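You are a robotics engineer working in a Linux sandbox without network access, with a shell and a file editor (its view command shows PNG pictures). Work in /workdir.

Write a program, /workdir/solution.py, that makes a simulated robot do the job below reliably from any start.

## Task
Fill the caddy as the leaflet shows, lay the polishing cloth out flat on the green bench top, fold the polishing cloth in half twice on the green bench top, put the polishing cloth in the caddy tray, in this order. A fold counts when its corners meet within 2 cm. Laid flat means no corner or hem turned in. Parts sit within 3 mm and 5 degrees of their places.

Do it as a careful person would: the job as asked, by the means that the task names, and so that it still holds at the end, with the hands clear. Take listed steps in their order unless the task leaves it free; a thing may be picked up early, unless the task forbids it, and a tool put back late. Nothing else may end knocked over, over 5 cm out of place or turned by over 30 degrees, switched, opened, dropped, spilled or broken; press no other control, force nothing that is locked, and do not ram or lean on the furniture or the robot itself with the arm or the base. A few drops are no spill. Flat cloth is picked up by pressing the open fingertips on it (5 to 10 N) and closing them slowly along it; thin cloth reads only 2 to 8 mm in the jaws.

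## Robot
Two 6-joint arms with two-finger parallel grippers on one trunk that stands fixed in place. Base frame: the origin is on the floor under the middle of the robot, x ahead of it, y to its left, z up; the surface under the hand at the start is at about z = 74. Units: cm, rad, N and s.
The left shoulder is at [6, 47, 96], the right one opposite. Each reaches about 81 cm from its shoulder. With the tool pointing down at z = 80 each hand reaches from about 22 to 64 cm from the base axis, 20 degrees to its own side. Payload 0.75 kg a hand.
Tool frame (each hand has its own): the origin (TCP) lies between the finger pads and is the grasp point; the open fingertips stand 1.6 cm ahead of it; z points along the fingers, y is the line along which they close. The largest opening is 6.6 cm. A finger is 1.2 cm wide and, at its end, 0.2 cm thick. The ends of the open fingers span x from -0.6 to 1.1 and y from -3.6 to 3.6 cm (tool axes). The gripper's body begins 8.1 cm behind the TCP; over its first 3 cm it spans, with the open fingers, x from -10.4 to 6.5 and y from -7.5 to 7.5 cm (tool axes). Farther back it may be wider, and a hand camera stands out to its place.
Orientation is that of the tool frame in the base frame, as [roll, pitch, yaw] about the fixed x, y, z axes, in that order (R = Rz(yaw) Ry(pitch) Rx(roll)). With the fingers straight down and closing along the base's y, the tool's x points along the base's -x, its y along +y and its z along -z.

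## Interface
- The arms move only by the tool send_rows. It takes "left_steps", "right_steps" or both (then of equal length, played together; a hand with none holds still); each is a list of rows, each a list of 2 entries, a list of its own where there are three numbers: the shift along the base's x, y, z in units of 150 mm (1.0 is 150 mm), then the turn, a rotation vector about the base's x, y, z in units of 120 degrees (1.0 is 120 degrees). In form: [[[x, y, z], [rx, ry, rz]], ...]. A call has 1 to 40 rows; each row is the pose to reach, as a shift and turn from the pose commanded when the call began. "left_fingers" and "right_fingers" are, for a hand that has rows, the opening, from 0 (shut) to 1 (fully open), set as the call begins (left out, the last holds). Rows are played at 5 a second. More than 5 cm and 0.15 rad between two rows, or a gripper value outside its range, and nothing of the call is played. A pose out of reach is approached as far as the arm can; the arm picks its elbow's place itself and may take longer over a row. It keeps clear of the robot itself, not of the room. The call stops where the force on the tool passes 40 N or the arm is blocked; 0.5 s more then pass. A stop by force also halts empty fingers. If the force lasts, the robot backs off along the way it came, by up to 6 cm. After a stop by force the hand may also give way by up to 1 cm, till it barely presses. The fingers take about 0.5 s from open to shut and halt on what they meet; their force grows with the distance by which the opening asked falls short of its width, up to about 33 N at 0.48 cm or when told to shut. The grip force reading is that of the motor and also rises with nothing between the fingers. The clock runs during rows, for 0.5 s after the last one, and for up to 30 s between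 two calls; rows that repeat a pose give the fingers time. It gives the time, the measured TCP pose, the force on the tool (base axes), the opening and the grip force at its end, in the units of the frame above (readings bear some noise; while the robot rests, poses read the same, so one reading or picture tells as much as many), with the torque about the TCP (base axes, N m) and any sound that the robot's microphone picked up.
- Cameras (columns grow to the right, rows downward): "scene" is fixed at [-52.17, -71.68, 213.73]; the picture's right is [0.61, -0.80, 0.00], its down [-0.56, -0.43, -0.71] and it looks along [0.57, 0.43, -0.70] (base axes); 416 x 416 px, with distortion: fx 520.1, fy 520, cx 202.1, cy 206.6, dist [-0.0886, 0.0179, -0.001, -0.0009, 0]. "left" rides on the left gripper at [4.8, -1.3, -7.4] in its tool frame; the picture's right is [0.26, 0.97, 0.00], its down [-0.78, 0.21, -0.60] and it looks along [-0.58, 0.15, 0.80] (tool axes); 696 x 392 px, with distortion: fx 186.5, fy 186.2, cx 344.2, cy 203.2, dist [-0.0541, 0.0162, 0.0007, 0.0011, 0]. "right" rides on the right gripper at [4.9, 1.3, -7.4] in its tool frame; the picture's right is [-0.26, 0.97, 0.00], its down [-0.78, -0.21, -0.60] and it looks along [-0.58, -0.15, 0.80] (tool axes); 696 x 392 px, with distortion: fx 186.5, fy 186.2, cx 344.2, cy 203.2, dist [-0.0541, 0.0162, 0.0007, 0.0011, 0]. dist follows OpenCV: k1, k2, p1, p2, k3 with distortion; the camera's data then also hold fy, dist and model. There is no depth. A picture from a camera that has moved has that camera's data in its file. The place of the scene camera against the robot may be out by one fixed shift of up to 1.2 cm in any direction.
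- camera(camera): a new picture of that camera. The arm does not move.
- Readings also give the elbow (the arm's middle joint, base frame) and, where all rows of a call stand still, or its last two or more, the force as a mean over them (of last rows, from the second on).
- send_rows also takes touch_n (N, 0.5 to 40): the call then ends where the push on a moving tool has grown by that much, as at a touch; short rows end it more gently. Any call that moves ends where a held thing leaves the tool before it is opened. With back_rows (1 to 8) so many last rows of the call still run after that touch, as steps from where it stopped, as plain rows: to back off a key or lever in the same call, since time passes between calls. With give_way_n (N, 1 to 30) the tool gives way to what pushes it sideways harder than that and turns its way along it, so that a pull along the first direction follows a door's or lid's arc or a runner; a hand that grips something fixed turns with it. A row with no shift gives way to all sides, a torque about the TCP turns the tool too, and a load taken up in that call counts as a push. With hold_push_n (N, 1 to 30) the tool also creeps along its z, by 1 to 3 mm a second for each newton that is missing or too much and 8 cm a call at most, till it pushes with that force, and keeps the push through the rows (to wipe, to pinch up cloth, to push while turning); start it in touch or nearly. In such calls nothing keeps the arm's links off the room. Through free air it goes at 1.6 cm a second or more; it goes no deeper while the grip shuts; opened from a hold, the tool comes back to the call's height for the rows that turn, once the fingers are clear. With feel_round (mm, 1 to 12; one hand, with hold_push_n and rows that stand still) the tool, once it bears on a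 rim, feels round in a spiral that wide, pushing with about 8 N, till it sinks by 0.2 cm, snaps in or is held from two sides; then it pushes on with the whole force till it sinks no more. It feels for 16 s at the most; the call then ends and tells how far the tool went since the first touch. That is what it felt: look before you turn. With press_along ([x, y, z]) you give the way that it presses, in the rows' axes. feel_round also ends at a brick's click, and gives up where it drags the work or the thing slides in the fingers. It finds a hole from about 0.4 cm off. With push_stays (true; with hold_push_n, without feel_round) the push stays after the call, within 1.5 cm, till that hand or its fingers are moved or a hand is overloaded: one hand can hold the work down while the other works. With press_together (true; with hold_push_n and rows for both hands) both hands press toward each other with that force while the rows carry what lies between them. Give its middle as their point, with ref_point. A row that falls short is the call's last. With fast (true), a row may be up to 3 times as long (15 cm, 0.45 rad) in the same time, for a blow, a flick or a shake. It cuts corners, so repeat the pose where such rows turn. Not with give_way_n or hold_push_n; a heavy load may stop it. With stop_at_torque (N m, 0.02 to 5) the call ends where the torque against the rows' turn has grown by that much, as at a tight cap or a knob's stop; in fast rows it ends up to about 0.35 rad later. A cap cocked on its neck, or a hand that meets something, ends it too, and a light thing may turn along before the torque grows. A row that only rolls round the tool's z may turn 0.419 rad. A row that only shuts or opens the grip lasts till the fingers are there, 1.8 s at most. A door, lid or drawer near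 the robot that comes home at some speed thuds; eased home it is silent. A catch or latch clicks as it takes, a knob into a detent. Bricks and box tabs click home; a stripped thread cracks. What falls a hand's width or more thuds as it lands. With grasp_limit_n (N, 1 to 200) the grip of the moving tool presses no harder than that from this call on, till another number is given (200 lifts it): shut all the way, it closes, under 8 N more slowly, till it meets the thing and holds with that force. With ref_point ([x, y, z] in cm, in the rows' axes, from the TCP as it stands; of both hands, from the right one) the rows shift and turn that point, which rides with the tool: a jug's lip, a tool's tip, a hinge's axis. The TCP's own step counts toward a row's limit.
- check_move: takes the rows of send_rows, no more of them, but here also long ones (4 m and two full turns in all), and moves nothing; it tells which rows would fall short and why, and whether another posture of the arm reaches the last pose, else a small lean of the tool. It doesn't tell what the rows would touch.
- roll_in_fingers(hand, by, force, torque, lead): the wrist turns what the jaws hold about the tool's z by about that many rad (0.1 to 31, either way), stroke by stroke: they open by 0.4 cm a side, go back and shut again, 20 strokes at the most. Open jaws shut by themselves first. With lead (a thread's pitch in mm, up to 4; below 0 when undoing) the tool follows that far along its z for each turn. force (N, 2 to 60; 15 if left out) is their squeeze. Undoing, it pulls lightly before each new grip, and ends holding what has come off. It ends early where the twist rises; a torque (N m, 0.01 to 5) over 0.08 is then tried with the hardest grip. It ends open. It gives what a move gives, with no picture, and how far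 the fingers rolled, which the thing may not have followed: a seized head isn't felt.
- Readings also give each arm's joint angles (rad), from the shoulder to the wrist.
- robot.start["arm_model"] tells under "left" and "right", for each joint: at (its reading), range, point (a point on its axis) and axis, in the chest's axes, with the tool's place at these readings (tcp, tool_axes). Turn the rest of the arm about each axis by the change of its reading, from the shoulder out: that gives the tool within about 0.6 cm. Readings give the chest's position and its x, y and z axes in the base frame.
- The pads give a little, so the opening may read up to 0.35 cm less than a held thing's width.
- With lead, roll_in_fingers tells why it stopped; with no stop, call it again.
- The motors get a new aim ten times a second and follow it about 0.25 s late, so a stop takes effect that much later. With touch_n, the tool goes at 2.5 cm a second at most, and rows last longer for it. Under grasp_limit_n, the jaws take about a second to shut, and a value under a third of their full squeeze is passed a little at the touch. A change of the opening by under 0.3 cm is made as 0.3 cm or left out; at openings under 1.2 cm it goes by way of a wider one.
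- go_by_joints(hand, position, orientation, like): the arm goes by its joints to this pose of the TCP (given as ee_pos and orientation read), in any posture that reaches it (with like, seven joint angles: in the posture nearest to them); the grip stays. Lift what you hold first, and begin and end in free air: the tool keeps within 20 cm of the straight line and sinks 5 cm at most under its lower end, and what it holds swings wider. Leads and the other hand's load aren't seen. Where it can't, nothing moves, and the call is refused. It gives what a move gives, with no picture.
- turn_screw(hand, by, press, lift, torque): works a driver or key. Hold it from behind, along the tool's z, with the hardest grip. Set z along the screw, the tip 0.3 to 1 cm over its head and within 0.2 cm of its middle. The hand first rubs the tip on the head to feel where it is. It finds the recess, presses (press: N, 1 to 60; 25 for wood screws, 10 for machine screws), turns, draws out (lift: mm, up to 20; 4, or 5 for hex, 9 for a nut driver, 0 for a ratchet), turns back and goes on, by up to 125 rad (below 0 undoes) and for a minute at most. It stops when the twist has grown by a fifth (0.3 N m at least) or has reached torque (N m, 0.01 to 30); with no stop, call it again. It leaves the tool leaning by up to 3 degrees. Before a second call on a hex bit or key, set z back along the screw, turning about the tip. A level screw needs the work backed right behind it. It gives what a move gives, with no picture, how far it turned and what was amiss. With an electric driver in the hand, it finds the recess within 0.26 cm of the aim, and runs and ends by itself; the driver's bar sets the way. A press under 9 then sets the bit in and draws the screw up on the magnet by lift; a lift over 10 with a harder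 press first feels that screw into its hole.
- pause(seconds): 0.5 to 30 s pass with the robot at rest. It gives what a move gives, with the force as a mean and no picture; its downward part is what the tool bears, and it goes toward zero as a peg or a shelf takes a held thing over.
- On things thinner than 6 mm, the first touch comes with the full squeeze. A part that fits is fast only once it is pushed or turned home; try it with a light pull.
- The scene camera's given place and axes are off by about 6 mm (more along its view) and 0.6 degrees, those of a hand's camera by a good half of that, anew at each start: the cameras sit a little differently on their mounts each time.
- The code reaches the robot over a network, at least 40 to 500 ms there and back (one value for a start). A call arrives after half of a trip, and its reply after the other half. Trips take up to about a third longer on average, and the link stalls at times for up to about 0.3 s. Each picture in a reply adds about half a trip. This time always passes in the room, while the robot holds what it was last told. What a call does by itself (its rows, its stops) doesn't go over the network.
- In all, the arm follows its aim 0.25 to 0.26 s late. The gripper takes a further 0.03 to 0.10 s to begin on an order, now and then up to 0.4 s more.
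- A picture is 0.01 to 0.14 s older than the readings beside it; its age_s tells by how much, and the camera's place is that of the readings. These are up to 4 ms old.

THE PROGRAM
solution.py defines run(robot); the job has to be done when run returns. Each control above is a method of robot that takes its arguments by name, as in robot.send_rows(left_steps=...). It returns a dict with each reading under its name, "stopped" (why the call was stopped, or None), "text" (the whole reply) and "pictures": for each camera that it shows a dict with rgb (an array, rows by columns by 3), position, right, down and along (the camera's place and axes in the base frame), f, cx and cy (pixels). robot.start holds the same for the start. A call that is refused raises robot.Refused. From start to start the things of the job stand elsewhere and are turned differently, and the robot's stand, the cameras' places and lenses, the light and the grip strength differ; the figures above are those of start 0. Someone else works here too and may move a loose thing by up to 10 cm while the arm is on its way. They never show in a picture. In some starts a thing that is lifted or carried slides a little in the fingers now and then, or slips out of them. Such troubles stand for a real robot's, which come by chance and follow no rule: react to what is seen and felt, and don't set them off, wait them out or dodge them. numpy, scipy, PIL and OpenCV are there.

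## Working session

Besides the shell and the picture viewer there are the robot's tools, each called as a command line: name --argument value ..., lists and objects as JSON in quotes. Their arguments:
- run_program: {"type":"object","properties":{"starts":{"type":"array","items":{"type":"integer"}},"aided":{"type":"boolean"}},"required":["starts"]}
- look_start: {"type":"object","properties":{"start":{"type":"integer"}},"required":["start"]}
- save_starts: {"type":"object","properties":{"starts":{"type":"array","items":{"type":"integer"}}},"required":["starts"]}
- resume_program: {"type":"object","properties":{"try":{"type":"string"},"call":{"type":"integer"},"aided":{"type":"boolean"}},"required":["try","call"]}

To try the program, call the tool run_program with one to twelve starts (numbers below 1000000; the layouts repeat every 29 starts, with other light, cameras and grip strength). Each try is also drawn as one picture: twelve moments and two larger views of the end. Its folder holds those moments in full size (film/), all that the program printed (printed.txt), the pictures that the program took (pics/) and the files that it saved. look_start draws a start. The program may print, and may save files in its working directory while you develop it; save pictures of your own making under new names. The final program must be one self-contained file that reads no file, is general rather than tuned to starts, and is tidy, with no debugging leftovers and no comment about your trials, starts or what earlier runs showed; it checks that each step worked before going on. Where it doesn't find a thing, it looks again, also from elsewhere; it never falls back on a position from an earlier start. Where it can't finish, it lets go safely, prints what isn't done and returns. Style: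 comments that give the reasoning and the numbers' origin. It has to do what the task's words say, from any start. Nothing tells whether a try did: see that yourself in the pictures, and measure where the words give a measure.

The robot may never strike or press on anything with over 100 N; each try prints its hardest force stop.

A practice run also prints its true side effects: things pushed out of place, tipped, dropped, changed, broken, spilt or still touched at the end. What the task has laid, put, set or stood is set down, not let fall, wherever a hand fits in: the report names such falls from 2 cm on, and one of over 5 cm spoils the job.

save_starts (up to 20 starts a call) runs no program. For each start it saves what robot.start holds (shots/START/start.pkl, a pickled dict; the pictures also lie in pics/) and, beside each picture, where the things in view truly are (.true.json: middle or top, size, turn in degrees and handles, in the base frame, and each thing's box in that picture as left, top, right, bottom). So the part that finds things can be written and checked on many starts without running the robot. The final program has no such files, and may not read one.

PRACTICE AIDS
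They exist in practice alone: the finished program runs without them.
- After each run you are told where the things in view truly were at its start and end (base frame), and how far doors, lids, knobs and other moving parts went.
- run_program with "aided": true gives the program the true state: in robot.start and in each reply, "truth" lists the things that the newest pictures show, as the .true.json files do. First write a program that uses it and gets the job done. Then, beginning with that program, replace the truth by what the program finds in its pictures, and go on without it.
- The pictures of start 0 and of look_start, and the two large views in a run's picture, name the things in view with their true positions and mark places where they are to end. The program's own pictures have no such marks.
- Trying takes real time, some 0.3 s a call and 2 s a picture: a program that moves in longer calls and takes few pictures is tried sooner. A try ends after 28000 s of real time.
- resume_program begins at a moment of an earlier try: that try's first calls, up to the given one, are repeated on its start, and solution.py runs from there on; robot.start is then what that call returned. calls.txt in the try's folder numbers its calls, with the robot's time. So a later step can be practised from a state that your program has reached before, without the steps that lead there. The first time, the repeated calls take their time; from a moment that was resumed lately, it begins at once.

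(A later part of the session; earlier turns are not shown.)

```bash
cd /workdir && cat src/h_fill.py src/g_work.py; cat tmp/r0.py tmp/e23.py; grep -n "say(" src/[a-j]_*.py
```

```text
# ---------------------------------------------------------------- filling the caddy

class Filling:
    """The left hand puts each bottle into its hole."""

    def __init__(self, work):
        self.work, self.rig, self.scene, self.arm = work, work.rig, work.scene, work.left
        self.planner = Planner(self.arm, self.scene)

    def run(self):
        mishaps = 0
        while mishaps < 10:
            todo = [b for b in self.scene.known() if not b.seated]
            bottle, plan = self.planner.next_move(todo)
            say("PLAN", bottle and (bottle.name, plan[0], plan[1][0], plan[2][0], np.array(plan[1][1])), self.rig.robot.t)
            if bottle and bottle.detours < 6:
                try:
                    self.transfer(bottle, *plan)
                    continue
                except Trouble as trouble:
                    say("TROUBLE", trouble); abort_check()
                    mishaps += 1
                    self.free_hand(bottle)
            elif self.all_seated():
                return
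            else:
                mishaps += 4
            self.work.look_again()
        raise Trouble("not in the caddy: " + ", ".join(b.name for b in self.scene.bottles if not b.seated))

    def all_seated(self):
        """Whether two new views show all the bottles upright and down in their holes."""
        if all(bottle.seated for bottle in self.scene.bottles):
            views = list(self.work.views(self.arm, [((10, 0), 22, 25, 35, 0), ((10, 0), 22, 0, 30, 40)]))
            for bottle in self.scene.bottles:
                bottle.seated = bottle.sits_in_hole(views)
        return all(bottle.seated for bottle in self.scene.bottles)

    def transfer(self, bottle, kind, pick, put):
        self.take(bottle, *pick[1:])
        if kind == "hole":
            self.insert(bottle, put[1])
        else:
            bottle.detours += 1
            self.set_down(bottle, put[1], *put[3:])
        self.let_go(bottle, put[2])
        if kind == "hole":
            bottle.seated = True

    def step(self, *poses, **options):
        stopped = self.rig.move(self.arm, *poses, **options)
        if stopped:
            raise Trouble(f"the hand was stopped: {stopped}")

    def holds(self, bottle):
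        """The pads give, so the opening reads up to 0.35 cm less than the bottle's width."""
        return self.arm.grip > 5 and -0.5 < self.arm.width - 2 * bottle.radius < 0.25

    def take(self, bottle, grip, yaw, opening):
        arm, frame = self.arm, frame_of(bottle.axis)
        pose = gripping(bottle.base, frame, yaw, grip)
        # Looked at from just above, the bottle is found with the same errors as the hand has.
        for _ in range(3):
            self.work.go(arm, lifted(pose, bottle.rise_over(pose)), opening=opening)
            view, before = self.rig.look(arm), bottle.at(grip[0])
            score = bottle.track(view)
            say(" hover", self.rig.robot.n, score, bottle.at(grip[0]) - before, true_of(self, bottle))
            if score < -0.05 or any(self.has_moved(other, view) for other in self.scene.known(bottle)):
                raise Trouble("something was moved")
            frame = turn_onto(frame[:, 2], bottle.axis) @ frame
            pose = gripping(bottle.base, frame, yaw, grip)
            if norm(bottle.at(grip[0]) - before) < 0.7:
                break
            if not np.isfinite(self.planner.rate(bottle, [pose], [4])[0][0]):
                raise Trouble("the bottle has rolled")
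        self.rig.settle(arm, lifted(pose, arm.pose[0][2] - pose[0][2]), 0.2, 2)
        self.step(pose, speed=7, hold=1)
        if arm.pose[0][2] > pose[0][2] + 0.8:
            raise Trouble("the fingers came down on something")
        self.rig.settle(arm, pose, 0.2, 2)
        self.rig.shut(arm)
        say(" shut", arm.width, arm.grip, arm.pose[0] - pose[0])
        if not self.holds(bottle):
            raise Trouble("the jaws missed the bottle")
        # The jaws have brought the bottle into the plane halfway between them.
        p, rot = arm.goal = arm.pose
        bottle.held = (rot.T @ (bottle.base - p) * [1, 0, 1], unit(rot.T @ bottle.axis * [1, 0, 1]))
        self.step(lifted(arm.pose, 3.5), speed=8)

    def has_moved(self, bottle, view):
        score, seen = bottle.shows_in([view])
        if seen > 0.5 and score < 0: say("  moved?", bottle.name, score, seen)
        return seen > 0.6 and score < -0.25

    def see_held(self, bottle):
        """Take a picture and find from it how the bottle sits in the jaws, as it may have slid."""
        if not self.holds(bottle):
            raise Trouble("the bottle has slipped out")
        view, was = self.rig.look(self.arm), bottle.held
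        bottle.find_in_hand(view, self.arm.pose)
        say(" held", self.rig.robot.n, bottle.held[0] - was[0], bottle.held[1] - was[1], true_of(self, bottle))
        if bottle.held[1] @ was[1] < 0.95:
            raise Trouble("the bottle has swung round in the jaws")
        return view

    def come_over(self, bottle, pose):
        self.work.go(self.arm, lifted(pose, 0.5), load=bottle)
        self.rig.settle(self.arm, pose, 0.3, 2)

    @staticmethod
    def placing(bottle, base, axis, like):
        """The tool pose nearest to like that gives the held bottle this base and axis."""
        rot = turn_onto(like[1] @ bottle.held[1], axis) @ like[1]
        return base - rot @ bottle.held[0], rot

    def set_down(self, bottle, pose, base, axis):
        self.come_over(bottle, lifted(pose, 3.5))
        self.see_held(bottle)
        pose = self.placing(bottle, base, axis, pose)
        self.step(lifted(pose, 0.8), speed=6)
        self.rig.settle(self.arm, lifted(pose, 0.8), 0.2, 2)
        # The arm is soft: aimed 0.35 cm too low, it sets the bottle down with some 3 N.
        self.step(lifted(pose, -0.35), speed=3, hold=1, free=False)
        bottle.ride(self.arm.pose)
        say(" set", bottle.base - base)
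        bottle.base, bottle.axis = at_height(bottle.base, base[2]), axis

    def see_mouth(self, bottle):
        """The middle of the hole's mouth, from the same picture as the bottle in the jaws."""
        view = self.see_held(bottle)
        for reaches, spread, enough in (((6, 4, 2.5), (0.3, 0.01), 30), ((16, 10, 6, 4, 2.5), (1.0, 0.03), 45)):
            origin, rot, count = self.work.caddy_in(view, reaches, spread)
            if count >= enough:       # the caddy is light and may have slid
                mouth = origin + rot @ [HOLE_X, HOLES[bottle.name][0], CADDY_TOP]
                say("  mouth", mouth - self.scene.hole(bottle) - UP * HOLE_DEPTH, "base-mouth", bottle.base - mouth)
                self.scene.move_caddy(self.scene.caddy + np.r_[(mouth - self.scene.hole(bottle))[:2], 0])
                return mouth
        if count < 10:
            raise Trouble("the caddy was moved")
        return self.scene.hole(bottle) + UP * HOLE_DEPTH      # the other bottles hide most of its edges

    def insert(self, bottle, pose):
        """Bring the base over its hole by sight and work it in.

        The hole is only 1 mm wider all round, and the joints stick too much to hit that. So the
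        bottle comes leaning: its low rim dips into the mouth and is pushed against the wall,
        which centres it, and there it is straightened.
        """
        arm, outward = self.arm, flat(heading(pose[1][:, 2]))
        self.come_over(bottle, lifted(pose, HOLE_DEPTH + 3.0))
        for way in (outward, -outward) * 3:
            mouth = self.see_mouth(bottle)

            def at(ahead, up, lean):
                return self.placing(bottle, mouth + way * ahead + UP * up, unit(UP + way * lean), pose)

            def depth():
                bottle.ride(arm.pose)
                say("   at", (bottle.base - mouth) @ np.c_[way, np.cross(UP, way), UP], arm.force.round())
                return mouth[2] - bottle.base[2]

            if not arm.reaches(at(0.3, 1.4, 0.15)):
                way = -way
            say("  way", way @ outward)
            self.step(at(-0.3, 1.4, 0.15), speed=5, hold=1)
            self.step(at(-0.3, 0.6, 0.15), speed=3, hold=1)
            depth()  # say(
            self.step(at(-0.3, -0.35, 0.15), speed=2, hold=1, free=False)
            depth()  # say(
            self.step(at(0.25, -0.5, 0.15), speed=1, hold=1, free=False)
            depth()  # say(
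            self.step(at(0.2, -0.6, 0.07), at(0.1, -0.8, 0), at(0, -1.3, 0), speed=1, hold=2, free=False)
            if depth() > 0.6:
                self.step(at(0, -HOLE_DEPTH - 0.35, 0), speed=3, hold=2, free=False)
                if depth() > HOLE_DEPTH - 0.7:
                    bottle.base, bottle.axis = self.scene.hole(bottle), UP
                    return
            self.step(at(0, 0.5, 0), at(0, 3.0, 0), speed=4, hold=1)
            self.step(at(0, 2.3, 0), speed=4, hold=2)
        raise Trouble("the bottle didn't go into its hole")

    def let_go(self, bottle, opening):
        arm = self.arm
        if not self.holds(bottle):
            raise Trouble("the bottle has slipped out")
        self.rig.jaws(arm, opening, rows=4)
        bottle.held = None
        arm.resync()
        arm.goal = arm.pose
        self.step(lifted(arm.pose, bottle.rise_over(arm.pose)), speed=9)

    def free_hand(self, bottle):
        """After a mishap: put down what is still held, and rise clear."""
        arm = self.arm
        for _ in range(3):
            try:
                if self.holds(bottle) and bottle.held:
                    self.rig.swing(arm, self.scene.raised(arm, arm.pose, 3.5), speed=6, hold=1)
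                    bottle.find_in_hand(self.rig.look(arm), arm.pose)
                    put = min((self.planner.put(bottle, grip_of(bottle.held), kind) for kind in ("stand", "lay")),
                              key=lambda put: put[0])
                    if np.isfinite(put[0]):
                        self.set_down(bottle, put[1], *put[3:])
                        self.let_go(bottle, put[2])
            except Trouble as trouble:
                say("  free_hand", trouble)
                continue
        bottle.held = None
        self.rig.jaws(arm, max(arm.width + 0.8, 2 * bottle.radius + 0.9))
        self.rig.swing(arm, self.scene.raised(arm, arm.pose, max(ABOVE_ALL - arm.pose[0][2], 1)), speed=9)


# ---------------------------------------------------------------- getting to know the workplace

# Views as the point looked at (from the caddy's middle), the distance, the heading (degrees off
# the bearing from the shoulder), the tilt and the roll. Those of the caddy differ in every joint,
# so that the calibration can tell the joints' errors apart.
CADDY_VIEWS = {
    "left": [((4, 0), 26, 0, 10, 0), ((4, 0), 22, 0, 28, 60), ((8, 0), 17, 0, 20, -70),
             ((4, 0), 22, -69, 25, 0), ((4, 0), 22, 57, 25, 0)],
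    "right": [((4, 0), 38, 0, 50, 0), ((4, 0), 34, -17, 48, 60), ((4, 0), 34, 11, 48, -60)]}
BOARD_VIEWS = [((16, 16), 24, 12, 18, 0), ((10, 22), 23, -63, 25, 0), ((-9, 22), 23, -78, 15, 0),
               ((-9, 22), 23, 90, 20, 0), ((8, 24), 23, 65, 25, 0)]
WIDER_VIEWS = [((14, 38), 24, 30, 22, 0), ((-4, 42), 24, 0, 15, 0), ((-4, 40), 24, -70, 22, 0),
               ((20, 4), 22, 20, 30, 0), ((14, -20), 28, 0, 42, 0), ((-6, -22), 26, 0, 35, 0),
               ((-12, 4), 22, 60, 15, 0)]
ABOVE_ALL = BENCH_Z + 17              # the TCP is clear of every bottle at this height


class Workplace:
    """The rig, and what its cameras have found out about the arms and the bench."""

    def __init__(self, robot):
        self.rig = Rig(robot)
        self.left, self.right = self.rig.arms
        self.scene = None

    def go(self, arm, pose, opening=None, load=None, speed=20.0):
        """Move through free air to the pose; load is the bottle in the hand."""
        balls = hand_balls(max(arm.width, opening or 0))
        if load:
            balls = np.vstack([balls, load.balls()])
        poses = self.scene.route(arm, pose, balls, load) if self.scene else [pose]
        stopped = self.rig.swing(arm, *poses, opening=opening, speed=speed, hold=2)
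        if stopped and norm(arm.pose[0] - pose[0]) > 1.5:
            raise Trouble(f"the {arm.name} hand was stopped on its way: {stopped}")

    def park(self, arm):
        """Bring a hand up and to its own side, out of the other's way."""
        self.go(arm, (arm.shoulder + [30, 8 * arm.side, 4], tool(0.25 * arm.side)))

    def views(self, arm, table):
        """The pictures from those of a table's views that the arm reaches, one at a time."""
        for (dx, dy), distance, turn, tilt, roll in table:
            target = at_height(self.scene.caddy[:2] + [dx, dy], BENCH_Z + 2)
            pose = aimed(target, distance, arm.bearing(target) + np.radians(turn), tilt, roll)
            if arm.reaches(pose):
                self.go(arm, pose, opening=0, speed=24)
                yield self.rig.look(arm)

    def find_caddy(self):
        """The caddy's rough place, from the first pictures and as many more as it takes."""
        pictures = self.rig.robot.start["pictures"]
        views = [View(pictures["scene"])] + [View(pictures[arm.name], arm) for arm in self.rig.arms]
        self.park(self.right)
        for y, enough in ((None, 0.75), (22, 0.55), (5, 0.5), (45, 0.3)):
            if y:
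                self.go(self.left, aimed([45, y, BENCH_Z], 30, self.left.bearing([45, y, 0]), 12), opening=0)
                views.append(self.rig.look(self.left))
            place, score = match_caddy(views)
            if score > enough:
                return place
        raise Trouble("the caddy was not found")

    def get_acquainted(self):
        """Find the caddy, calibrate both arms on it, then find the bottles."""
        self.scene = Scene(self.rig.arms, self.find_caddy())
        calibration = Calibration(self.rig.arms, self.scene.caddy)
        views = self.calibrate(self.left, calibration) + list(self.views(self.left, BOARD_VIEWS))
        self.park(self.left)
        self.calibrate(self.right, calibration)
        self.park(self.right)
        for view in views:
            view.refresh()
        self.find_bottles(views)

    def calibrate(self, arm, calibration):
        views, used = [], 0
        for view in self.views(arm, CADDY_VIEWS[arm.name] * 2):
            views.append(view)
            used += calibration.add(view)
            self.scene.caddy = calibration.place
            if used == len(CADDY_VIEWS[arm.name]):
                break
        if used < 2:
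            raise Trouble(f"the {arm.name} camera didn't make out the caddy")
        return views

    def caddy_in(self, view, reaches, spread):
        """The caddy's origin and rotation as this view shows them, and how many edge points fit."""
        (p, axes), _, count = register(view, self.scene.caddy, reaches, spread, self.scene.known())
        rot = view.pose[1] @ axes.T
        say("  count", count)
        return view.pose[0] - rot @ p, rot, count

    def look_again(self):
        """Find everything anew, after something has turned out not to be where it was."""
        scene = self.scene
        views = list(self.views(self.left, CADDY_VIEWS["left"][:1]))
        scene.caddy = match_caddy(views + [self.rig.look()])[0]
        views += self.views(self.left, CADDY_VIEWS["left"][1:])
        scene.caddy = match_caddy(views)[0]
        for bottle in scene.bottles:
            bottle.base = scene.hole(bottle) if bottle.seated else None
        poses = [self.caddy_in(view, (8, 5, 3, 2.5), (1.0, 0.03)) for view in views]
        places = [[*p[:2], heading(rot[:, 0])] for p, rot, count in poses if count >= 35]
        if not places:
            raise Trouble("the caddy was not found again")
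        scene.caddy = np.median(places, axis=0)
        self.find_bottles(views + list(self.views(self.left, BOARD_VIEWS)))

    def find_bottles(self, views):
        """Find the bottles in the views, with more views and farther afield if one is missing."""
        scene = self.scene
        scene.find_furniture(views)
        for bottle in scene.bottles:
            bottle.base, bottle.axis = scene.hole(bottle), UP
            bottle.seated = bottle.seated and bottle.sits_in_hole(views)
            bottle.base = bottle.base if bottle.seated else None
        for span, least in (((-16, 45), 0.5), ((-42, 60), 0.3)):
            # The white stick is the hardest to tell, so the others are ruled out first.
            missing = sorted((b for b in scene.bottles if b.base is None), key=lambda b: b.colour is None)
            if missing and least < 0.5:
                views = views + list(self.views(self.left, WIDER_VIEWS))
            for bottle in missing:
                if bottle.search(views, np.arange(20, 80, 0.9), scene.caddy[1] + np.arange(*span, 0.9)) < least:
                    bottle.base = None
                else:
                    bottle.straighten()
RUN=int(os.path.basename(os.getcwd())[:3]) if os.path.basename(os.getcwd())[:3].isdigit() else int(os.environ.get('RUN',19))
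def resumed(robot,cal,cy):
    robot.start['pictures']={c:robot.camera(camera=c)['pictures'][c] for c in('left','right')}
    w=Workplace(robot)
    for a,(o,m) in zip(w.rig.arms,cal[0]): a.offsets,a.mount=np.array(o),np.array(m); a.goal=a.pose
    w.scene=Scene(w.rig.arms,np.array(cal[1])); w.scene.front=24.8
    robot.frame=(w.scene.caddy.copy(),np.array([44.3,cy,74]),np.eye(3))
    return w,Folding(w)
def begin(robot):
    w,F=resumed(robot,CAL,19); w.scene.front=24.45; F.near=np.array([40.,-13,74])
    for a in w.rig.arms: a.command=a.forward(a.q)
    O=F.look('begin'); C=O.quadrangle()[0]; say('corners',C)
    return w,F,C[2],unit(C[2]-C[0])
def main(robot):
    w,F,corner,way=begin(robot)
    F.side_view(corner,way); say('SIDE0',robot.n,F.right.pose[0],F.right.force,true_cloth(F))
    F.smooth(corner,way)
    F.side_view(corner,way); say('SIDE1',robot.n,true_cloth(F))
    F.smooth(corner,way,presses=(1.2,),past=0)
    F.side_view(corner,way); say('SIDE2',robot.n,true_cloth(F))
src/a_geom.py:326:                say("  short", self.robot.n, reply["text"][short.end():].split("\n")[0], [a.q for a in paths])
src/d_bottle.py:55:        say(" sits", self.name, self.shows_in(views), self.base - hole, self.axis)
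src/d_bottle.py:59:        say("   down/raised", down, raised)
src/d_bottle.py:300:        say("   slide", move, support[(support - doubt).argmax()], support[norm(moves) < 0.25].max())
src/g_work.py:93:        say("  count", count)
src/h_fill.py:17:            say("PLAN", bottle and (bottle.name, plan[0], plan[1][0], plan[2][0], np.array(plan[1][1])), self.rig.robot.t)
src/h_fill.py:23:                    say("TROUBLE", trouble); abort_check()
src/h_fill.py:69:            say(" hover", self.rig.robot.n, score, bottle.at(grip[0]) - before, true_of(self, bottle))
src/h_fill.py:84:        say(" shut", arm.width, arm.grip, arm.pose[0] - pose[0])
src/h_fill.py:94:        if seen > 0.5 and score < 0: say("  moved?", bottle.name, score, seen)
src/h_fill.py:103:        say(" held", self.rig.robot.n, bottle.held[0] - was[0], bottle.held[1] - was[1], true_of(self, bottle))
src/h_fill.py:127:        say(" set", bottle.base - base)
src/h_fill.py:137:                say("  mouth", mouth - self.scene.hole(bottle) - UP * HOLE_DEPTH, "base-mouth", bottle.base - mouth)
src/h_fill.py:161:                say("   at", (bottle.base - mouth) @ np.c_[way, np.cross(UP, way), UP], arm.force.round())
src/h_fill.py:166:            say("  way", way @ outward)
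src/h_fill.py:169:            depth()  # say(
src/h_fill.py:171:            depth()  # say(
src/h_fill.py:173:            depth()  # say(
src/h_fill.py:208:                say("  free_hand", trouble)
src/j_hands.py:92:        self.rig.last_view = self.rig.look(arm); return self.rig.last_view  # say(
src/j_hands.py:105:        say("  front", self.scene.front, bare[0], green[0], green[-1])
src/j_hands.py:121:        outline.views = views  # say(
src/j_hands.py:215:            say("   level", np.degrees(lacks))
src/j_hands.py:224:        say("  pressed", [(p.arm.pose[0] - p.pose[0], p.arm.force[2]) for p in pinches])
src/j_hands.py:226:        say("  shut", [(p.arm.pose[0] - p.pose[0], p.arm.width, p.arm.grip) for p in pinches])
src/j_hands.py:228:        say("  up", [p.arm.width for p in pinches], self.rig.robot.t, true_cloth(self))
src/j_hands.py:237:            say("  hover", pinch.arm.name, self.rig.robot.n, shift[:2], fit, "yaw", np.degrees([pinch.yaw, pinch.tilt, heading(pinch.across) - heading(pinch.inward)]).round(), true_tip(self, pinch.tip))
src/j_hands.py:296:        say("  undone", [(p.arm.pose[0] - p.pose[0], p.arm.width) for p in pinches])
```

```bash
cd /workdir && cat src/j_hands.py; sed -n 1,40p src/a_geom.py; cat tmp/sub.py; ls tmp | head -80; grep -n "def main" -A25 tmp/e2[0-2].py | head -120
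```

```text
# ---------------------------------------------------------------- handling the cloth

TOUCH_Z = BENCH_Z + 0.2               # of a fingertip that touches the cloth
PINCH = 4.0                           # the opening that a pinch begins with
INSET = 1.2                           # how far inside a corner the outer fingertip stands
WIDE = 4.5                            # the opening for a scoop, and for a pinch that is to be a fold
PLEAT = 0.1                           # jaws that read less after a pinch have only the very hem, and lose it
BIASES = (0.0, -0.012, 0.012)         # the calibration may leave the hand half a degree off level
PRESS = dict(hold_push_n=7, press_along=[0, 0, -1])       # within the 5 to 10 N that cloth asks for


def on_tips(spot, rot):
    """The tool pose whose fingertips' lowest edge is at the spot."""
    return spot - rot @ [0.25 + 0.85 * np.clip(-5 * rot[2, 0], -1, 1), 0, TIP], rot


def tips_of(pose):
    return pose[0] + pose[1][:, 2] * TIP


def yaw_of(rot):
    """The heading that a tilted hand has when it is set upright."""
    return heading(turn_onto(rot[:, 2], -UP) @ rot[:, 1]) - np.pi / 2


def hands_gap(a, b):
    """The least distance between two hands at these poses."""
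    balls = hand_balls(PINCH)
    one, other = (p + balls[:, :3] @ rot.T for p, rot in (a, b))
    return (norm(one[:, None] - other) - balls[:, 3] - balls[:, 3:]).min()


def glide(end, trailing, length, drag):
    """The way to its end for a hold on hanging cloth of this length, which is laid out trailing.

    The numbers are those of a chain drawn over a rough top, so the cloth stays just taut; its
    lower edge is dragged a little as well, which rolls out what has landed turned under.
    """
    return [end + trailing * (length * ahead + drag * undragged) + UP * length * height
            for height, ahead, undragged in ((1.03, 1, 1), (0.87, 0.67, 0.7), (0.66, 0.4, 0.5),
                                             (0.38, 0.16, 0.25), (0.17, 0.05, 0.08))]


class Pinch:
    """One hand pinching the cloth near a point of its outline, where the cloth runs inward.

    With both fingertips on the cloth, the top layer comes up as a pleat. With a dip, the hand
    leans so that only its outer fingertip is down, beside the edge: that scoops up all layers.
    """

    def __init__(self, arm, tip, inward, spot, yaw, opening, dip=0.0, lean=0.0):
        self.arm, self.tip, self.inward, self.spot = arm, tip, inward, at_height(spot, TOUCH_Z)
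        self.yaw, self.opening, self.dip, self.lean = yaw, opening, dip, lean
        across = flat(yaw + np.pi / 2)
        self.across = across if across @ inward > 0 else -across
        self.fingers = self.spot + np.outer([1, -1], self.across) * opening / 2      # inner, outer
        # The place on the flat cloth that the shut fingertips hold.
        self.hold = at_height(self.spot if dip else self.fingers[0], BENCH_Z)
        # To reach farther, the hand tilts about the jaws' line, which keeps the fingertips' heights.
        bearing = arm.bearing(spot)
        for self.tilt in np.arange(lean, 0.85, 0.07):
            rot = rot_of(np.cross(self.across, UP) * dip) @ tool(yaw, self.tilt * np.sign(np.cos(yaw - bearing)))
            self.pose = on_tips(self.spot + UP * max(np.sin(abs(dip)) * opening / 2 - 0.1 * (dip > 0), 0), rot)
            if arm.reaches(lifted(self.pose, 6)) and arm.reaches((self.pose[0] + 0.5 * flat(bearing), self.pose[1])):
                break

    def moved(self, tip, inward=None):
        """The same pinch for the cloth lying with its tip elsewhere, and perhaps turned."""
        turn = 0.0 if inward is None else heading(inward) - heading(self.inward)
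        return Pinch(self.arm, tip, rot_z(turn) @ self.inward, tip + rot_z(turn) @ (self.spot - self.tip),
                     self.yaw + turn, self.opening, self.dip, self.lean)


class Handling:
    """Looking at the cloth, pinching it up, carrying it and letting it go."""

    def __init__(self, work):
        self.work, self.rig, self.scene = work, work.rig, work.scene
        self.left, self.right = work.left, work.right

    def view_of(self, arm, target, distance=42):
        """A picture with the target in the middle of the part that the fingers leave free."""
        bearing = arm.bearing(target)
        target = at_height(target, BENCH_Z) - flat(bearing) * 0.07 * distance
        for tilt in (5, 15, 25, 35, 45, 55, 65):
            pose = aimed(target, distance, bearing, tilt)
            if arm.reaches(pose):
                break
        self.work.go(arm, pose, opening=0, speed=26)
        self.rig.last_view = self.rig.look(arm); return self.rig.last_view  # say(
        return self.rig.look(arm)

    def see_front(self, views):
        """Measure the bench's front edge again, where the cloth is folded; the green begins 0.35 cm behind it."""
        xs = self.scene.front + np.arange(-1.2, 1.9, 0.05)
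        green = bare = np.zeros(len(xs))
        for view in views:
            pixels = view.project(grid(xs, np.arange(-28, 2, 0.25), BENCH_Z), spread=3.0)
            seen = ((sample(view.free, pixels) > 0.99) & (sample(yellow(view), pixels) < 0.2)).all(0)
            green, bare = green + sample(view.bench(), pixels) @ seen, bare + seen.sum()
        if bare[0] > 12 and green[-1] - green[0] > 0.5 * bare[0]:
            self.scene.front = xs[np.cumsum(green - (green[0] + green[-1]) / 2).argmin()] - 0.35
        say("  front", self.scene.front, bare[0], green[0], green[-1])

    def survey(self, near):
        """The cloth's outline, from as many views as it takes to see all of it."""
        views, targets = [], []
        elsewhere = [np.array([x, self.scene.caddy[1] + y, BENCH_Z]) for y in (-50, -28, -72) for x in (36, 56)]
        for _ in range(8):
            targets.append(at_height(near, BENCH_Z))
            views.append(self.view_of(self.right, near))
            outline = Outline(views, self.scene)
            unseen = outline.points[outline.hidden] if outline.area > 40 else np.array(elsewhere)
            gaps = norm(unseen[:, None] - targets).min(1)
            if gaps.max(initial=0) < 5:
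                break
            # Aimed beyond the hidden stretch, the next view shows what the cloth has there.
            near = unseen[gaps.argmax()] + 4 * unit(unseen[gaps.argmax()] - outline.middle) * (outline.area > 40)
        outline.views = views  # say(
        if outline.area <= 40:
            raise Trouble("the cloth was not found on the bench")
        self.see_front(views)
        return outline

    def rate(self, pinch):
        """How awkward a pinch is; infinite if it can't be made."""
        cost = 0.5 * posture_cost(pinch.arm, pinch.pose, 6, 0.22, 2.88) + 1.5 * pinch.tilt
        cost += 0.15 * abs(wrap(pinch.yaw - pinch.arm.bearing(pinch.spot)))
        if not np.isfinite(cost) or pinch.fingers[:, 0].min() < self.scene.front + 0.5:
            return np.inf
        balls = hand_balls(pinch.opening)
        gap = self.scene.clearance([lifted(pinch.pose, 0.5)], balls[balls[:, 2] < -0.9])[0]
        return cost if gap > 0.8 and self.scene.caddy_distance(pinch.fingers).min() > 1.2 else np.inf

    def choices(self, arm, tip, inward, spots, opening=PINCH, ending=None):
        """(cost, pinch) for each of (spot, the jaws' line, cost), with the hand either way round.

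        ending is the tip and inward direction that the cloth is to be laid down with.
        """
        found = []
        for spot, across, cost in spots:
            for side in (1, -1):
                pinch = Pinch(arm, tip, inward, spot, heading(across) + side * np.pi / 2, opening)
                total = cost + self.rate(pinch) + (self.rate(pinch.moved(*ending)) if ending else 0)
                if np.isfinite(total):
                    # It should be possible still if the cloth is found a little farther away.
                    found.append((total + min(self.rate(pinch.moved(tip + 1.5 * flat(arm.bearing(tip)))), 3.0), pinch))
        return found

    def at_corner(self, arm, outline, tip, inward, inset=INSET):
        """The choices with both fingertips on a corner; along its diagonal they often slide over it."""
        near = (tip + grid(*[np.arange(-9, 9.1, 0.2)] * 2, 0.0)).reshape(-1, 3)
        spots = []
        for turn in np.arange(-1.6, 1.3, 0.4):
            across = flat(heading(inward) + turn)
            fingers = near + across * PINCH / 2 * np.array([1, -1])[:, None, None]
            depth = np.minimum(outline.depth(fingers), fingers[..., 0] - self.scene.front).min(0)
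            spot = near[(norm(near - tip) + 10 * np.maximum(0.7 * inset - depth, 0)).argmin()]
            spots.append((spot, across, abs(abs(turn) - 0.8)))
        return self.choices(arm, tip, inward, spots)

    @staticmethod
    def best_of(*choices, beside=None):
        """The best pinches, one from each hand's choices, that keep the hands clear of each other."""
        for picks in sorted(product(*choices), key=lambda picks: sum(cost for cost, _ in picks)):
            poses = [pinch.pose for _, pinch in picks] + ([beside] if beside else [])
            if len(poses) < 2 or min(hands_gap(lifted(poses[0], up), poses[1]) for up in (-2, 2)) > 3:
                return [pinch for _, pinch in picks]
        raise Trouble("the hands can't reach the cloth")

    def hover(self, pinch, height=6):
        self.work.go(pinch.arm, self.scene.raised(pinch.arm, pinch.pose, height), opening=pinch.opening)
        return self.rig.look(pinch.arm)

    def press(self, pinches, opened, rows, slide=0.0, dips=(0.0, 0.0), sink=0.0, apart=0.0, **options):
        """Bear on the bench with the jaws set to a share of their opening, sliding outward by slide.

        The hands lean farther outward by dips, about their wrists, whose joints stick least.
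        """
        options = {**PRESS, **options}
        for pinch, dip in zip(pinches, dips):
            turn = np.cross(pinch.across, UP) * dip
            shift = np.cross(turn, pinch.pose[1][:, 2] * WRIST_TO_TCP)
            way = np.array([0, apart * pinch.arm.side, -sink]) - slide * pinch.across
            options[pinch.arm.name + "_steps"] = [
                [((shift + way * min(row / 3, 1)) / 15).tolist(), (turn / np.radians(120)).tolist()]
                for row in range(1, rows + 1)]
            options[pinch.arm.name + "_fingers"] = min(opened * pinch.opening / MAX_OPENING, 1.0)
        self.rig.send(**options)
        for pinch in pinches:
            pinch.arm.lead = np.zeros(6)
            pinch.arm.resync()
            pinch.arm.goal = pinch.arm.pose

    def lines(self, ways, speed, **options):
        """Straight moves of the hands in step, as {arm: [poses]}."""
        return self.rig.play({arm: arm.line(*poses, speed=speed) for arm, poses in ways.items()}, **options)

    def touch_down(self, pinches):
        """Come down onto the cloth from 1.2 cm above; creeping alone, a joint might stick."""
        if not all(np.isfinite(posture_cost(p.arm, p.pose, 0, 0.18, 2.92)) for p in pinches):
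            raise Trouble("the cloth is out of reach")
        self.lines({p.arm: [lifted(p.pose, 1.2)] for p in pinches}, 9, hold=1)
        for pinch in pinches:
            self.rig.settle(pinch.arm, lifted(pinch.pose, 1.2), 0.25, 2)
        self.lines({p.arm: [lifted(p.pose, -0.15)] for p in pinches}, 4, hold=1, free=False)

    def level(self, pinches, opened, bias=0.0):
        """Bear on the bench with both fingertips: a degree off level, one is above the thin cloth."""
        for rows in (4, 3, 3, 3):
            lines = [p.arm.pose[1][:, 1] * np.sign(p.arm.pose[1][:, 1] @ p.across) for p in pinches]
            lacks = np.array([p.dip + bias - np.arcsin(line[2]) for p, line in zip(pinches, lines)])
            say("   level", np.degrees(lacks))
            if rows == 3 and np.abs(lacks).max() < 0.005:
                break
            self.press(pinches, opened, rows, dips=lacks * (np.abs(lacks) > 0.003))

    def pinch_up(self, *pinches, bias=0.0):
        """Press the open fingertips down, shut them along the cloth and tell whether they hold it."""
        self.touch_down(pinches)
        self.level(pinches, 1, bias)
        say("  pressed", [(p.arm.pose[0] - p.pose[0], p.arm.force[2]) for p in pinches])
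        self.press(pinches, 0, 4)
        say("  shut", [(p.arm.pose[0] - p.pose[0], p.arm.width, p.arm.grip) for p in pinches])
        self.lines({p.arm: [lifted(p.pose, 2.2)] for p in pinches}, 6, hold=1)
        say("  up", [p.arm.width for p in pinches], self.rig.robot.t, true_cloth(self))
        return all(self.holds(pinch.arm, PLEAT) for pinch in pinches)

    def take(self, pinch, outline, radius=5.0):
        """Make a pinch where the hand's own camera shows its place to be, and return it."""
        planned = pinch
        for bias in BIASES:
            shift, fit = outline.shift_in(self.hover(pinch), planned.tip, radius, pinch.tip - planned.tip)
            pinch = planned.moved(planned.tip + shift)
            say("  hover", pinch.arm.name, self.rig.robot.n, shift[:2], fit, "yaw", np.degrees([pinch.yaw, pinch.tilt, heading(pinch.across) - heading(pinch.inward)]).round(), true_tip(self, pinch.tip))
            if fit < 0.3:
                raise Trouble("the cloth is not where it was")
            if self.pinch_up(pinch, bias=bias):
                return pinch
        raise Trouble("the cloth couldn't be pinched up")

    @staticmethod
    def holds(arm, least=0.03):
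        """Empty jaws read 0.00 and one layer of the cloth 0.06 cm."""
        return least < arm.width < 2.5

    @staticmethod
    def holding(arm, spot, yaw, lean):
        """Joint angles that bring the fingertips to the spot, tilted by lean or as the reach asks, or None."""
        bearing = arm.bearing(spot)
        best = (np.inf, None)
        for tilt in np.arange(lean, 1.9, 0.05):
            # Kept in the arm's own plane, the hand passes smoothly through the straight wrist.
            rot = tool(bearing, tilt, np.clip(wrap(bearing - yaw), -2.7, 2.7))
            q = arm.inverse((spot - rot[:, 2] * TIP, rot))
            if q is not None and arm.within_limits(q):
                best = min(best, (tilt + 4 * max(0.7 - q[2], 0), q), key=lambda b: b[0])
        return best[1]

    def carry(self, ways, speed=14.0, hold=1, lean=0.0):
        """Lead the hands in step along {arm: [(fingertips' spot, heading), ...]}; lean is one for all or one each."""
        qs = {}
        for (arm, way), least in zip(ways.items(), np.broadcast_to(lean, len(ways))):
            keys = np.array([[*spot, arm.bearing(spot) + wrap(turn - arm.bearing(spot)), least]
                             for spot, turn in [(tips_of(arm.pose), yaw_of(arm.pose[1])), *way]])
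            keys[0, 4] = max(np.arccos(np.clip(-arm.pose[1][2, 2], -1, 1)), least)
            dense = np.vstack([np.linspace(a, b, 9)[1:] for a, b in zip(keys, keys[1:])])
            path = [self.holding(arm, key[:3], *key[3:]) for key in dense]
            if any(q is None for q in path):
                raise Trouble(f"the {arm.name} hand can't reach as far as the cloth is to go")
            qs[arm] = np.array([arm.angles] + path)
        spans = [[max(norm(b[0] - a[0]) / (speed / 5), norm(vector_of(b[1] @ a[1].T)) / 0.11, 1e-6)
                  for a, b in zip(map(arm.forward, q), map(arm.forward, q[1:]))] for arm, q in qs.items()]
        ends = np.r_[0, np.cumsum(np.max(spans, axis=0))]
        shares = np.pad(np.linspace(0, ends[-1], int(ends[-1]) + 2), (3, 4), "edge")
        # Averaged over a second, the hanging cloth's period, the way doesn't set it swinging.
        paths = {arm: np.array([np.convolve(np.interp(shares, ends, column), [0.2] * 5, "valid")
                                for column in q.T]).T for arm, q in qs.items()}
        stopped = self.rig.play(paths, hold=hold)
        if stopped and any(norm(arm.pose[0] - arm.forward(q[-1])[0]) > 1.5 for arm, q in qs.items()):
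            raise Trouble(f"the hands were stopped: {stopped}")
        if not all(self.holds(arm) for arm in ways):
            raise Trouble("the cloth has slipped out")

    def undo(self, *pinches):
        """Set pinches down where they belong and open them while pressing, which draws the pleat out.

        The shut jaws hold the cloth where the inner fingertip took it, so that one is to stay put.
        """
        shut = [pinch.moved(pinch.tip + pinch.fingers[0] - pinch.spot) for pinch in pinches]
        self.touch_down(shut)
        self.level(shut, 0)
        self.press(shut, 1.1, 5, slide=0.5 + shut[0].opening / 2, apart=0.3)
        say("  undone", [(p.arm.pose[0] - p.pose[0], p.arm.width) for p in pinches])
        self.lines({p.arm: [self.scene.raised(p.arm, p.arm.pose, 7)] for p in shut}, 10)

    def release(self, outwards, opening=2.4, steps=((0.6, 0.1), (1, 0.6))):
        """Open {arm: shift} and draw back by that much, in steps of (share, rise): that lays the held fold over."""
        for arm in outwards:
            self.rig.jaws(arm, opening)
        self.rig.play({arm: arm.swing(*[self.scene.raised(arm, (arm.goal[0] + way * out, arm.goal[1]), up)
                                        for out, up in (*steps, (1, 7))], speed=8)
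                       for arm, way in outwards.items()})
import re
from contextlib import suppress
from itertools import product

import cv2
import numpy as np
from scipy.ndimage import gaussian_filter, gaussian_filter1d
from scipy.optimize import least_squares
from scipy.spatial.transform import Rotation

# Lengths are in cm and angles in rad unless a name or a comment says degrees.

BENCH_Z = 74.0                        # the bench top, from the robot's description
UP = np.array([0.0, 0.0, 1.0])


class Trouble(Exception):
    """A step that could not be done, with the reason."""


# ---------------------------------------------------------------- geometry

def rot_x(a):
    c, s = np.cos(a), np.sin(a)
    return np.array([[1, 0, 0], [0, c, -s], [0, s, c]])


def rot_y(a):
    c, s = np.cos(a), np.sin(a)
    return np.array([[c, 0, s], [0, 1, 0], [-s, 0, c]])


def rot_z(a):
    c, s = np.cos(a), np.sin(a)
    return np.array([[c, -s, 0], [s, c, 0], [0, 0, 1]])


def rot_of(vector):
    return cv2.Rodrigues(np.asarray(vector, float))[0]

def sub(f,a,b,n=1):
    f='/workdir/src/'+f; s=open(f).read(); assert s.count(a)>=1,(f,a); open(f,'w').write(s.replace(a,b) if n==0 else s.replace(a,b,n))
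a2.py
a3.py
a4.py
after.py
b1.py
b2.py
b3.py
b4.py
bot8.pkl
c1.py
c2.py
cal1.py
cal2.py
cal547.py
cal8.pkl
dev.py
e.py
e10.py
e11.py
e12.py
e13.py
e14.py
e15.py
e16.py
e17.py
e18.py
e19.py
e2.py
e20.py
e21.py
e22.py
e23.py
e3.py
e4.py
e5.py
e6.py
e7.py
e8.py
e9.py
end.png
f1.py
f2.py
f3.py
g1.py
g2.py
grid.py
h1.py
h2.py
hb.py
j1.py
j2.py
j3.py
j4.py
k1.py
k2.py
k3.py
l1.py
l2.py
last.py
lg.py
log.txt
low.py
ls.py
m0.png
m1.py
m12.png
m18.png
m2.py
m24.png
m6.png
mock.py
mock2.py
mock3.py
mock4.py
mock5.py
mock6.py
mock7.py
mock8.py
mock9.py
mockrun.py
tmp/e20.py:3:def main(robot):
tmp/e20.py-4-    w=quick(robot); seat(w); F=Folding(w); LIMIT[0]=470
tmp/e20.py-5-    V.update(more=[1.6,1.3,1.9][START%3]); say('V',V)
tmp/e20.py-6-    look=F.look
tmp/e20.py-7-    def limited(tag):
tmp/e20.py-8-        O=look(tag)
tmp/e20.py-9-        if robot.t>640 and tag!='fold_again': raise Abort('late')
tmp/e20.py-10-        return O
tmp/e20.py-11-    F.look=limited
tmp/e20.py-12-    try: F.run(); say('END',robot.n,robot.t,true_cloth(F))
tmp/e20.py-13-    except (Abort,Trouble) as t: say('ABORT',t)
--
tmp/e21.py:7:def main(robot):
tmp/e21.py-8-    if START>=528: return fill_main(robot)
tmp/e21.py-9-    w=quick(robot); seat(w); F=Folding(w); LIMIT[0]=470
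tmp/e21.py-10-    V.update([dict(),dict(way=2.0,open=2.6)][START//2%2]); say('V',V)
tmp/e21.py-11-    look=F.look
tmp/e21.py-12-    def limited(tag):
tmp/e21.py-13-        O=look(tag)
tmp/e21.py-14-        if robot.t>620 and tag not in('fold_again','drawn'): raise Abort('late')
tmp/e21.py-15-        return O
tmp/e21.py-16-    F.look=limited
tmp/e21.py-17-    try: F.run(); say('END',robot.n,robot.t,true_cloth(F))
tmp/e21.py-18-    except (Abort,Trouble) as t: say('ABORT',t)
--
tmp/e22.py:4:def main(robot):
tmp/e22.py-5-    w=quick(robot); seat(w); F=Folding(w); LIMIT[0]=500
tmp/e22.py-6-    V.update(side=SIDES[START%3],lrise=[0,.3][START%2],taut=[0,.3][START//2%2]); say('V',V)
tmp/e22.py-7-    look=F.look
tmp/e22.py-8-    def limited(tag):
tmp/e22.py-9-        O=look(tag)
tmp/e22.py-10-        if tag=='fold_again' and not has_shape(O,SIDE/2,SIDE/2,0):
tmp/e22.py-11-            if has_shape(O,SIDE/2,SIDE/2,2.5) and robot.t<620:
tmp/e22.py-12-                for k,along in enumerate((0,-3.5)):
tmp/e22.py-13-                    V['side']=SIDES[(START+k)%3]
tmp/e22.py-14-                    try:
tmp/e22.py-15-                        start,line=F.take_side(O,along); out=np.cross(UP,line)
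tmp/e22.py-16-                        F.carry({F.left:[(start+out*d+h*UP,heading(line)) for d,h in((3,5),(5,2.6),(5.5,1.3))]},7,lean=.2)
tmp/e22.py-17-                        F.release({F.left:out},1.8,LOW)
tmp/e22.py-18-                    except Trouble as t: say('TROUBLE trial',t); F.let_go()
tmp/e22.py-19-                    O=look('trial')
tmp/e22.py-20-            raise Abort('bad fold')
tmp/e22.py-21-        if robot.t>650 and tag not in('fold_again','drawn'): raise Abort('late')
tmp/e22.py-22-        return O
tmp/e22.py-23-    F.look=limited
tmp/e22.py-24-    try: F.run(); say('END',robot.n,robot.t,true_cloth(F))
tmp/e22.py-25-    except (Abort,Trouble) as t: say('ABORT',t)
```

```bash
cd /workdir && sed -n 255,379p src/a_geom.py; sed -n 48,62p src/d_bottle.py; sed -n 292,304p src/d_bottle.py; cat tmp/cal547.py | cut -c1-300
```

```text
        way = [self.forward(q) for q in dense]
        ends = np.r_[0, np.cumsum([max(norm(b[0] - a[0]) / (speed / 5), np.abs(dq).max() / 0.2,
                                       norm(vector_of(b[1] @ a[1].T)) / 0.11, 1e-6)
                                   for a, b, dq in zip(way, way[1:], np.diff(dense, axis=0))])]
        shares = eased(int(np.ceil(ends[-1] + 1.5))) * ends[-1]
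        return list(np.array([np.interp(shares, ends, column) for column in dense.T]).T)

    def commands(self, path):
        """The poses to command for a path: each joint is led by its friction band."""
        out, before = [], self.angles
        for q in path:
            moving = np.abs(q - before) > 4e-4
            self.lead = np.where(moving, np.sign(q - before), self.lead)
            before = np.where(moving, q, before)
            out.append(self.forward(q - self.offsets + self.friction * self.lead))
        return out

    def resync(self):
        """Take the command to be what it must be if the arm rests freely where it is read."""
        self.command = self.forward(self.q + self.friction * self.lead)


class Rig:
    """The robot's calls, in true poses."""

    def __init__(self, robot):
        self.robot = robot
        self.left, self.right = Arm("left", robot.start), Arm("right", robot.start)
        self.arms = (self.left, self.right)

    def send(self, **options):
        """Send rows, take in the readings and return the reply."""
        try:
            reply = self.robot.send_rows(**options)
        except self.robot.Refused as refusal:
            raise Trouble(f"the robot refused a move: {refusal}") from refusal
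        for arm in self.arms:
            arm.read(reply)
        return reply

    def play(self, paths, opening=None, hold=0, free=True, **options):
        """Play {arm: path} together and return why the robot stopped, or None.

        opening is {arm: cm}; hold repeats the last row; free=False says that the hand may
        lean on something, so that where it rests tells nothing about its command.
        """
        count, columns = max(len(path) for path in paths.values()), []
        for arm, path in paths.items():
            path = np.array([arm.angles, *path])
            shares = np.linspace(0, len(path) - 1, count + 1)[1:]
            path = np.array([np.interp(shares, np.arange(len(path)), c) for c in path.T]).T
            columns.append(arm.commands(path))
            arm.goal = arm.forward(path[-1])
        rows = list(zip(*columns))
        rows += rows[-1:] * hold
        for arm, cm in (opening or {}).items():
            options[arm.name + "_fingers"] = float(np.clip(cm / MAX_OPENING, 0, 1))
        stopped, shortfalls = None, 0
        while rows and not stopped:
            rows = short_rows([arm.command for arm in paths], rows)
            for arm, chunk in zip(paths, zip(*rows[:40])):
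                (p0, rot0), arm.command = arm.command, chunk[-1]
                options[arm.name + "_steps"] = [
                    [((p - p0) / 15).tolist(), (vector_of(rot @ rot0.T) / np.radians(120)).tolist()]
                    for p, rot in chunk]
            reply = self.send(**options)
            # Near the straight wrist a row may fall short, which ends its call; the way is taken
            # up from there.
            stopped, short = reply["stopped"], re.search(r"out of reach.*?row (\d+)", reply["text"])
            rows = rows[int(short[1]) if short else 40:]
            if short:
                say("  short", self.robot.n, reply["text"][short.end():].split("\n")[0], [a.q for a in paths])
                shortfalls += 1
                stopped = stopped or ("out of reach" if shortfalls > 3 or not rows else None)
                for arm in paths:
                    arm.resync()
        for arm in paths:
            if free or stopped:
                arm.resync()
            if stopped:
                arm.goal = arm.pose
        return stopped

    def look(self, arm=None):
        """A new picture from an arm's camera, or from the scene camera."""
        name = arm.name if arm else "scene"
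        return View(self.robot.camera(camera=name)["pictures"][name], arm)

    def move(self, arm, *poses, speed=15.0, opening=None, **options):
        return self.play({arm: arm.line(*poses, speed=speed)},
                         None if opening is None else {arm: opening}, **options)

    def swing(self, arm, *poses, speed=18.0, opening=None, **options):
        return self.play({arm: arm.swing(*poses, speed=speed)},
                         None if opening is None else {arm: opening}, **options)

    def jaws(self, arm, opening, rows=3):
        """Open or shut the jaws with the command left as it is."""
        self.send(**{arm.name + "_steps": [[[0, 0, 0], [0, 0, 0]]] * rows,
                     arm.name + "_fingers": float(np.clip(opening / MAX_OPENING, 0, 1))})

    def settle(self, arm, pose, tolerance=0.1, tries=4):
        """Correct the last millimetres, in free air, till the tool is at the pose."""
        for _ in range(tries):
            now = arm.pose
            if norm(now[0] - pose[0]) + 8 * norm(vector_of(now[1] @ pose[1].T)) < tolerance:
                break
            before, aim, lead = arm.angles, arm.follow([pose])[0], arm.lead
            aim = np.where(np.abs(aim - before) > 0.001, aim, before)
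            if self.play({arm: [aim]}, hold=1):
                break
            # A joint that turned round and went too far has less friction than was thought.
            over = (arm.angles - aim) * arm.lead * (arm.lead == -lead)
            arm.friction = np.clip(arm.friction - 0.3 * over, 0.2 * FRICTION, 1.4 * FRICTION)
            arm.resync()
        arm.goal = pose

    def shut(self, arm):
        """Shut the jaws and wait till they have come to rest."""
        self.jaws(arm, 0)
        for _ in range(8):
            before = arm.width
            self.jaws(arm, 0, rows=2)
            if before - arm.width < 0.03 and arm.grip > 6:
                break
        self.base = middle - self.axis * self.height / 2

    def sits_in_hole(self, views):
        """Whether the views show it upright in its hole and all the way down."""
        hole = self.scene.hole(self)
        self.base, self.axis = hole, UP
        self.refine(views, (6, 3, 2), lambda base, axis: 5 * (base - hole)[:2])
        say(" sits", self.name, self.shows_in(views), self.base - hole, self.axis)
        sits = norm((self.base - hole)[:2]) < 0.6 and self.base[2] < hole[2] + 0.7 and self.axis[2] > 0.985
        self.base, self.axis = hole, UP
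        down, raised = self.likeness(views, hole + np.outer([0, 2.6], UP), np.array([UP, UP]))[0]
        say("   down/raised", down, raised)
        return sits and down > max(raised, -0.15)

    def rise_over(self, pose):
        step = norm(sample(logs, pixels + 1.5 * normals) - sample(logs, pixels - 1.5 * normals))
        inner, outer = (sample(self.maps(view), pixels + side * normals) for side in (-3.5, 3.5))
        right = np.where(on_cap, inner[..., 2] * (1 - 0.5 * outer[..., 2]),
                         inner[..., :2].max(-1) * (1 - outer[..., 0]))
        weights = np.where(np.abs(tangents[:, 2]) > 0.5, 0.4, 1.0)       # the sides tell less than the rims
        support = (np.tanh(step) * (0.3 + 0.7 * right)) @ weights / weights.sum()
        doubt = 0.08 * np.tanh(np.maximum(norm(moves) - 0.2, 0) / 0.3) + 0.03 * norm(moves * [0.5, 1, 1])
        slide, low, high = move = moves[(support - doubt).argmax()]
        say("   slide", move, support[(support - doubt).argmax()], support[norm(moves) < 0.25].max())
        firmness = 60
        if norm(move) > 0.3:
            self.base = self.base + slide * self.axis + low * across
            self.axis, firmness = unit(self.axis * self.height + (high - low) * across), 8
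CAL=([([-0.0011012744123071337, -0.00018912184437537606, 0.006748708911722631, -0.04624458454252135, 0.050465728113515504, -0.0055343089348842064], [-0.33346942141418356, 0.2154035158215403, -0.29477338875919606, -0.0006463721179393677, 0.004946090432182682, -0.00010742607033550672]), ([0.0338901055
```

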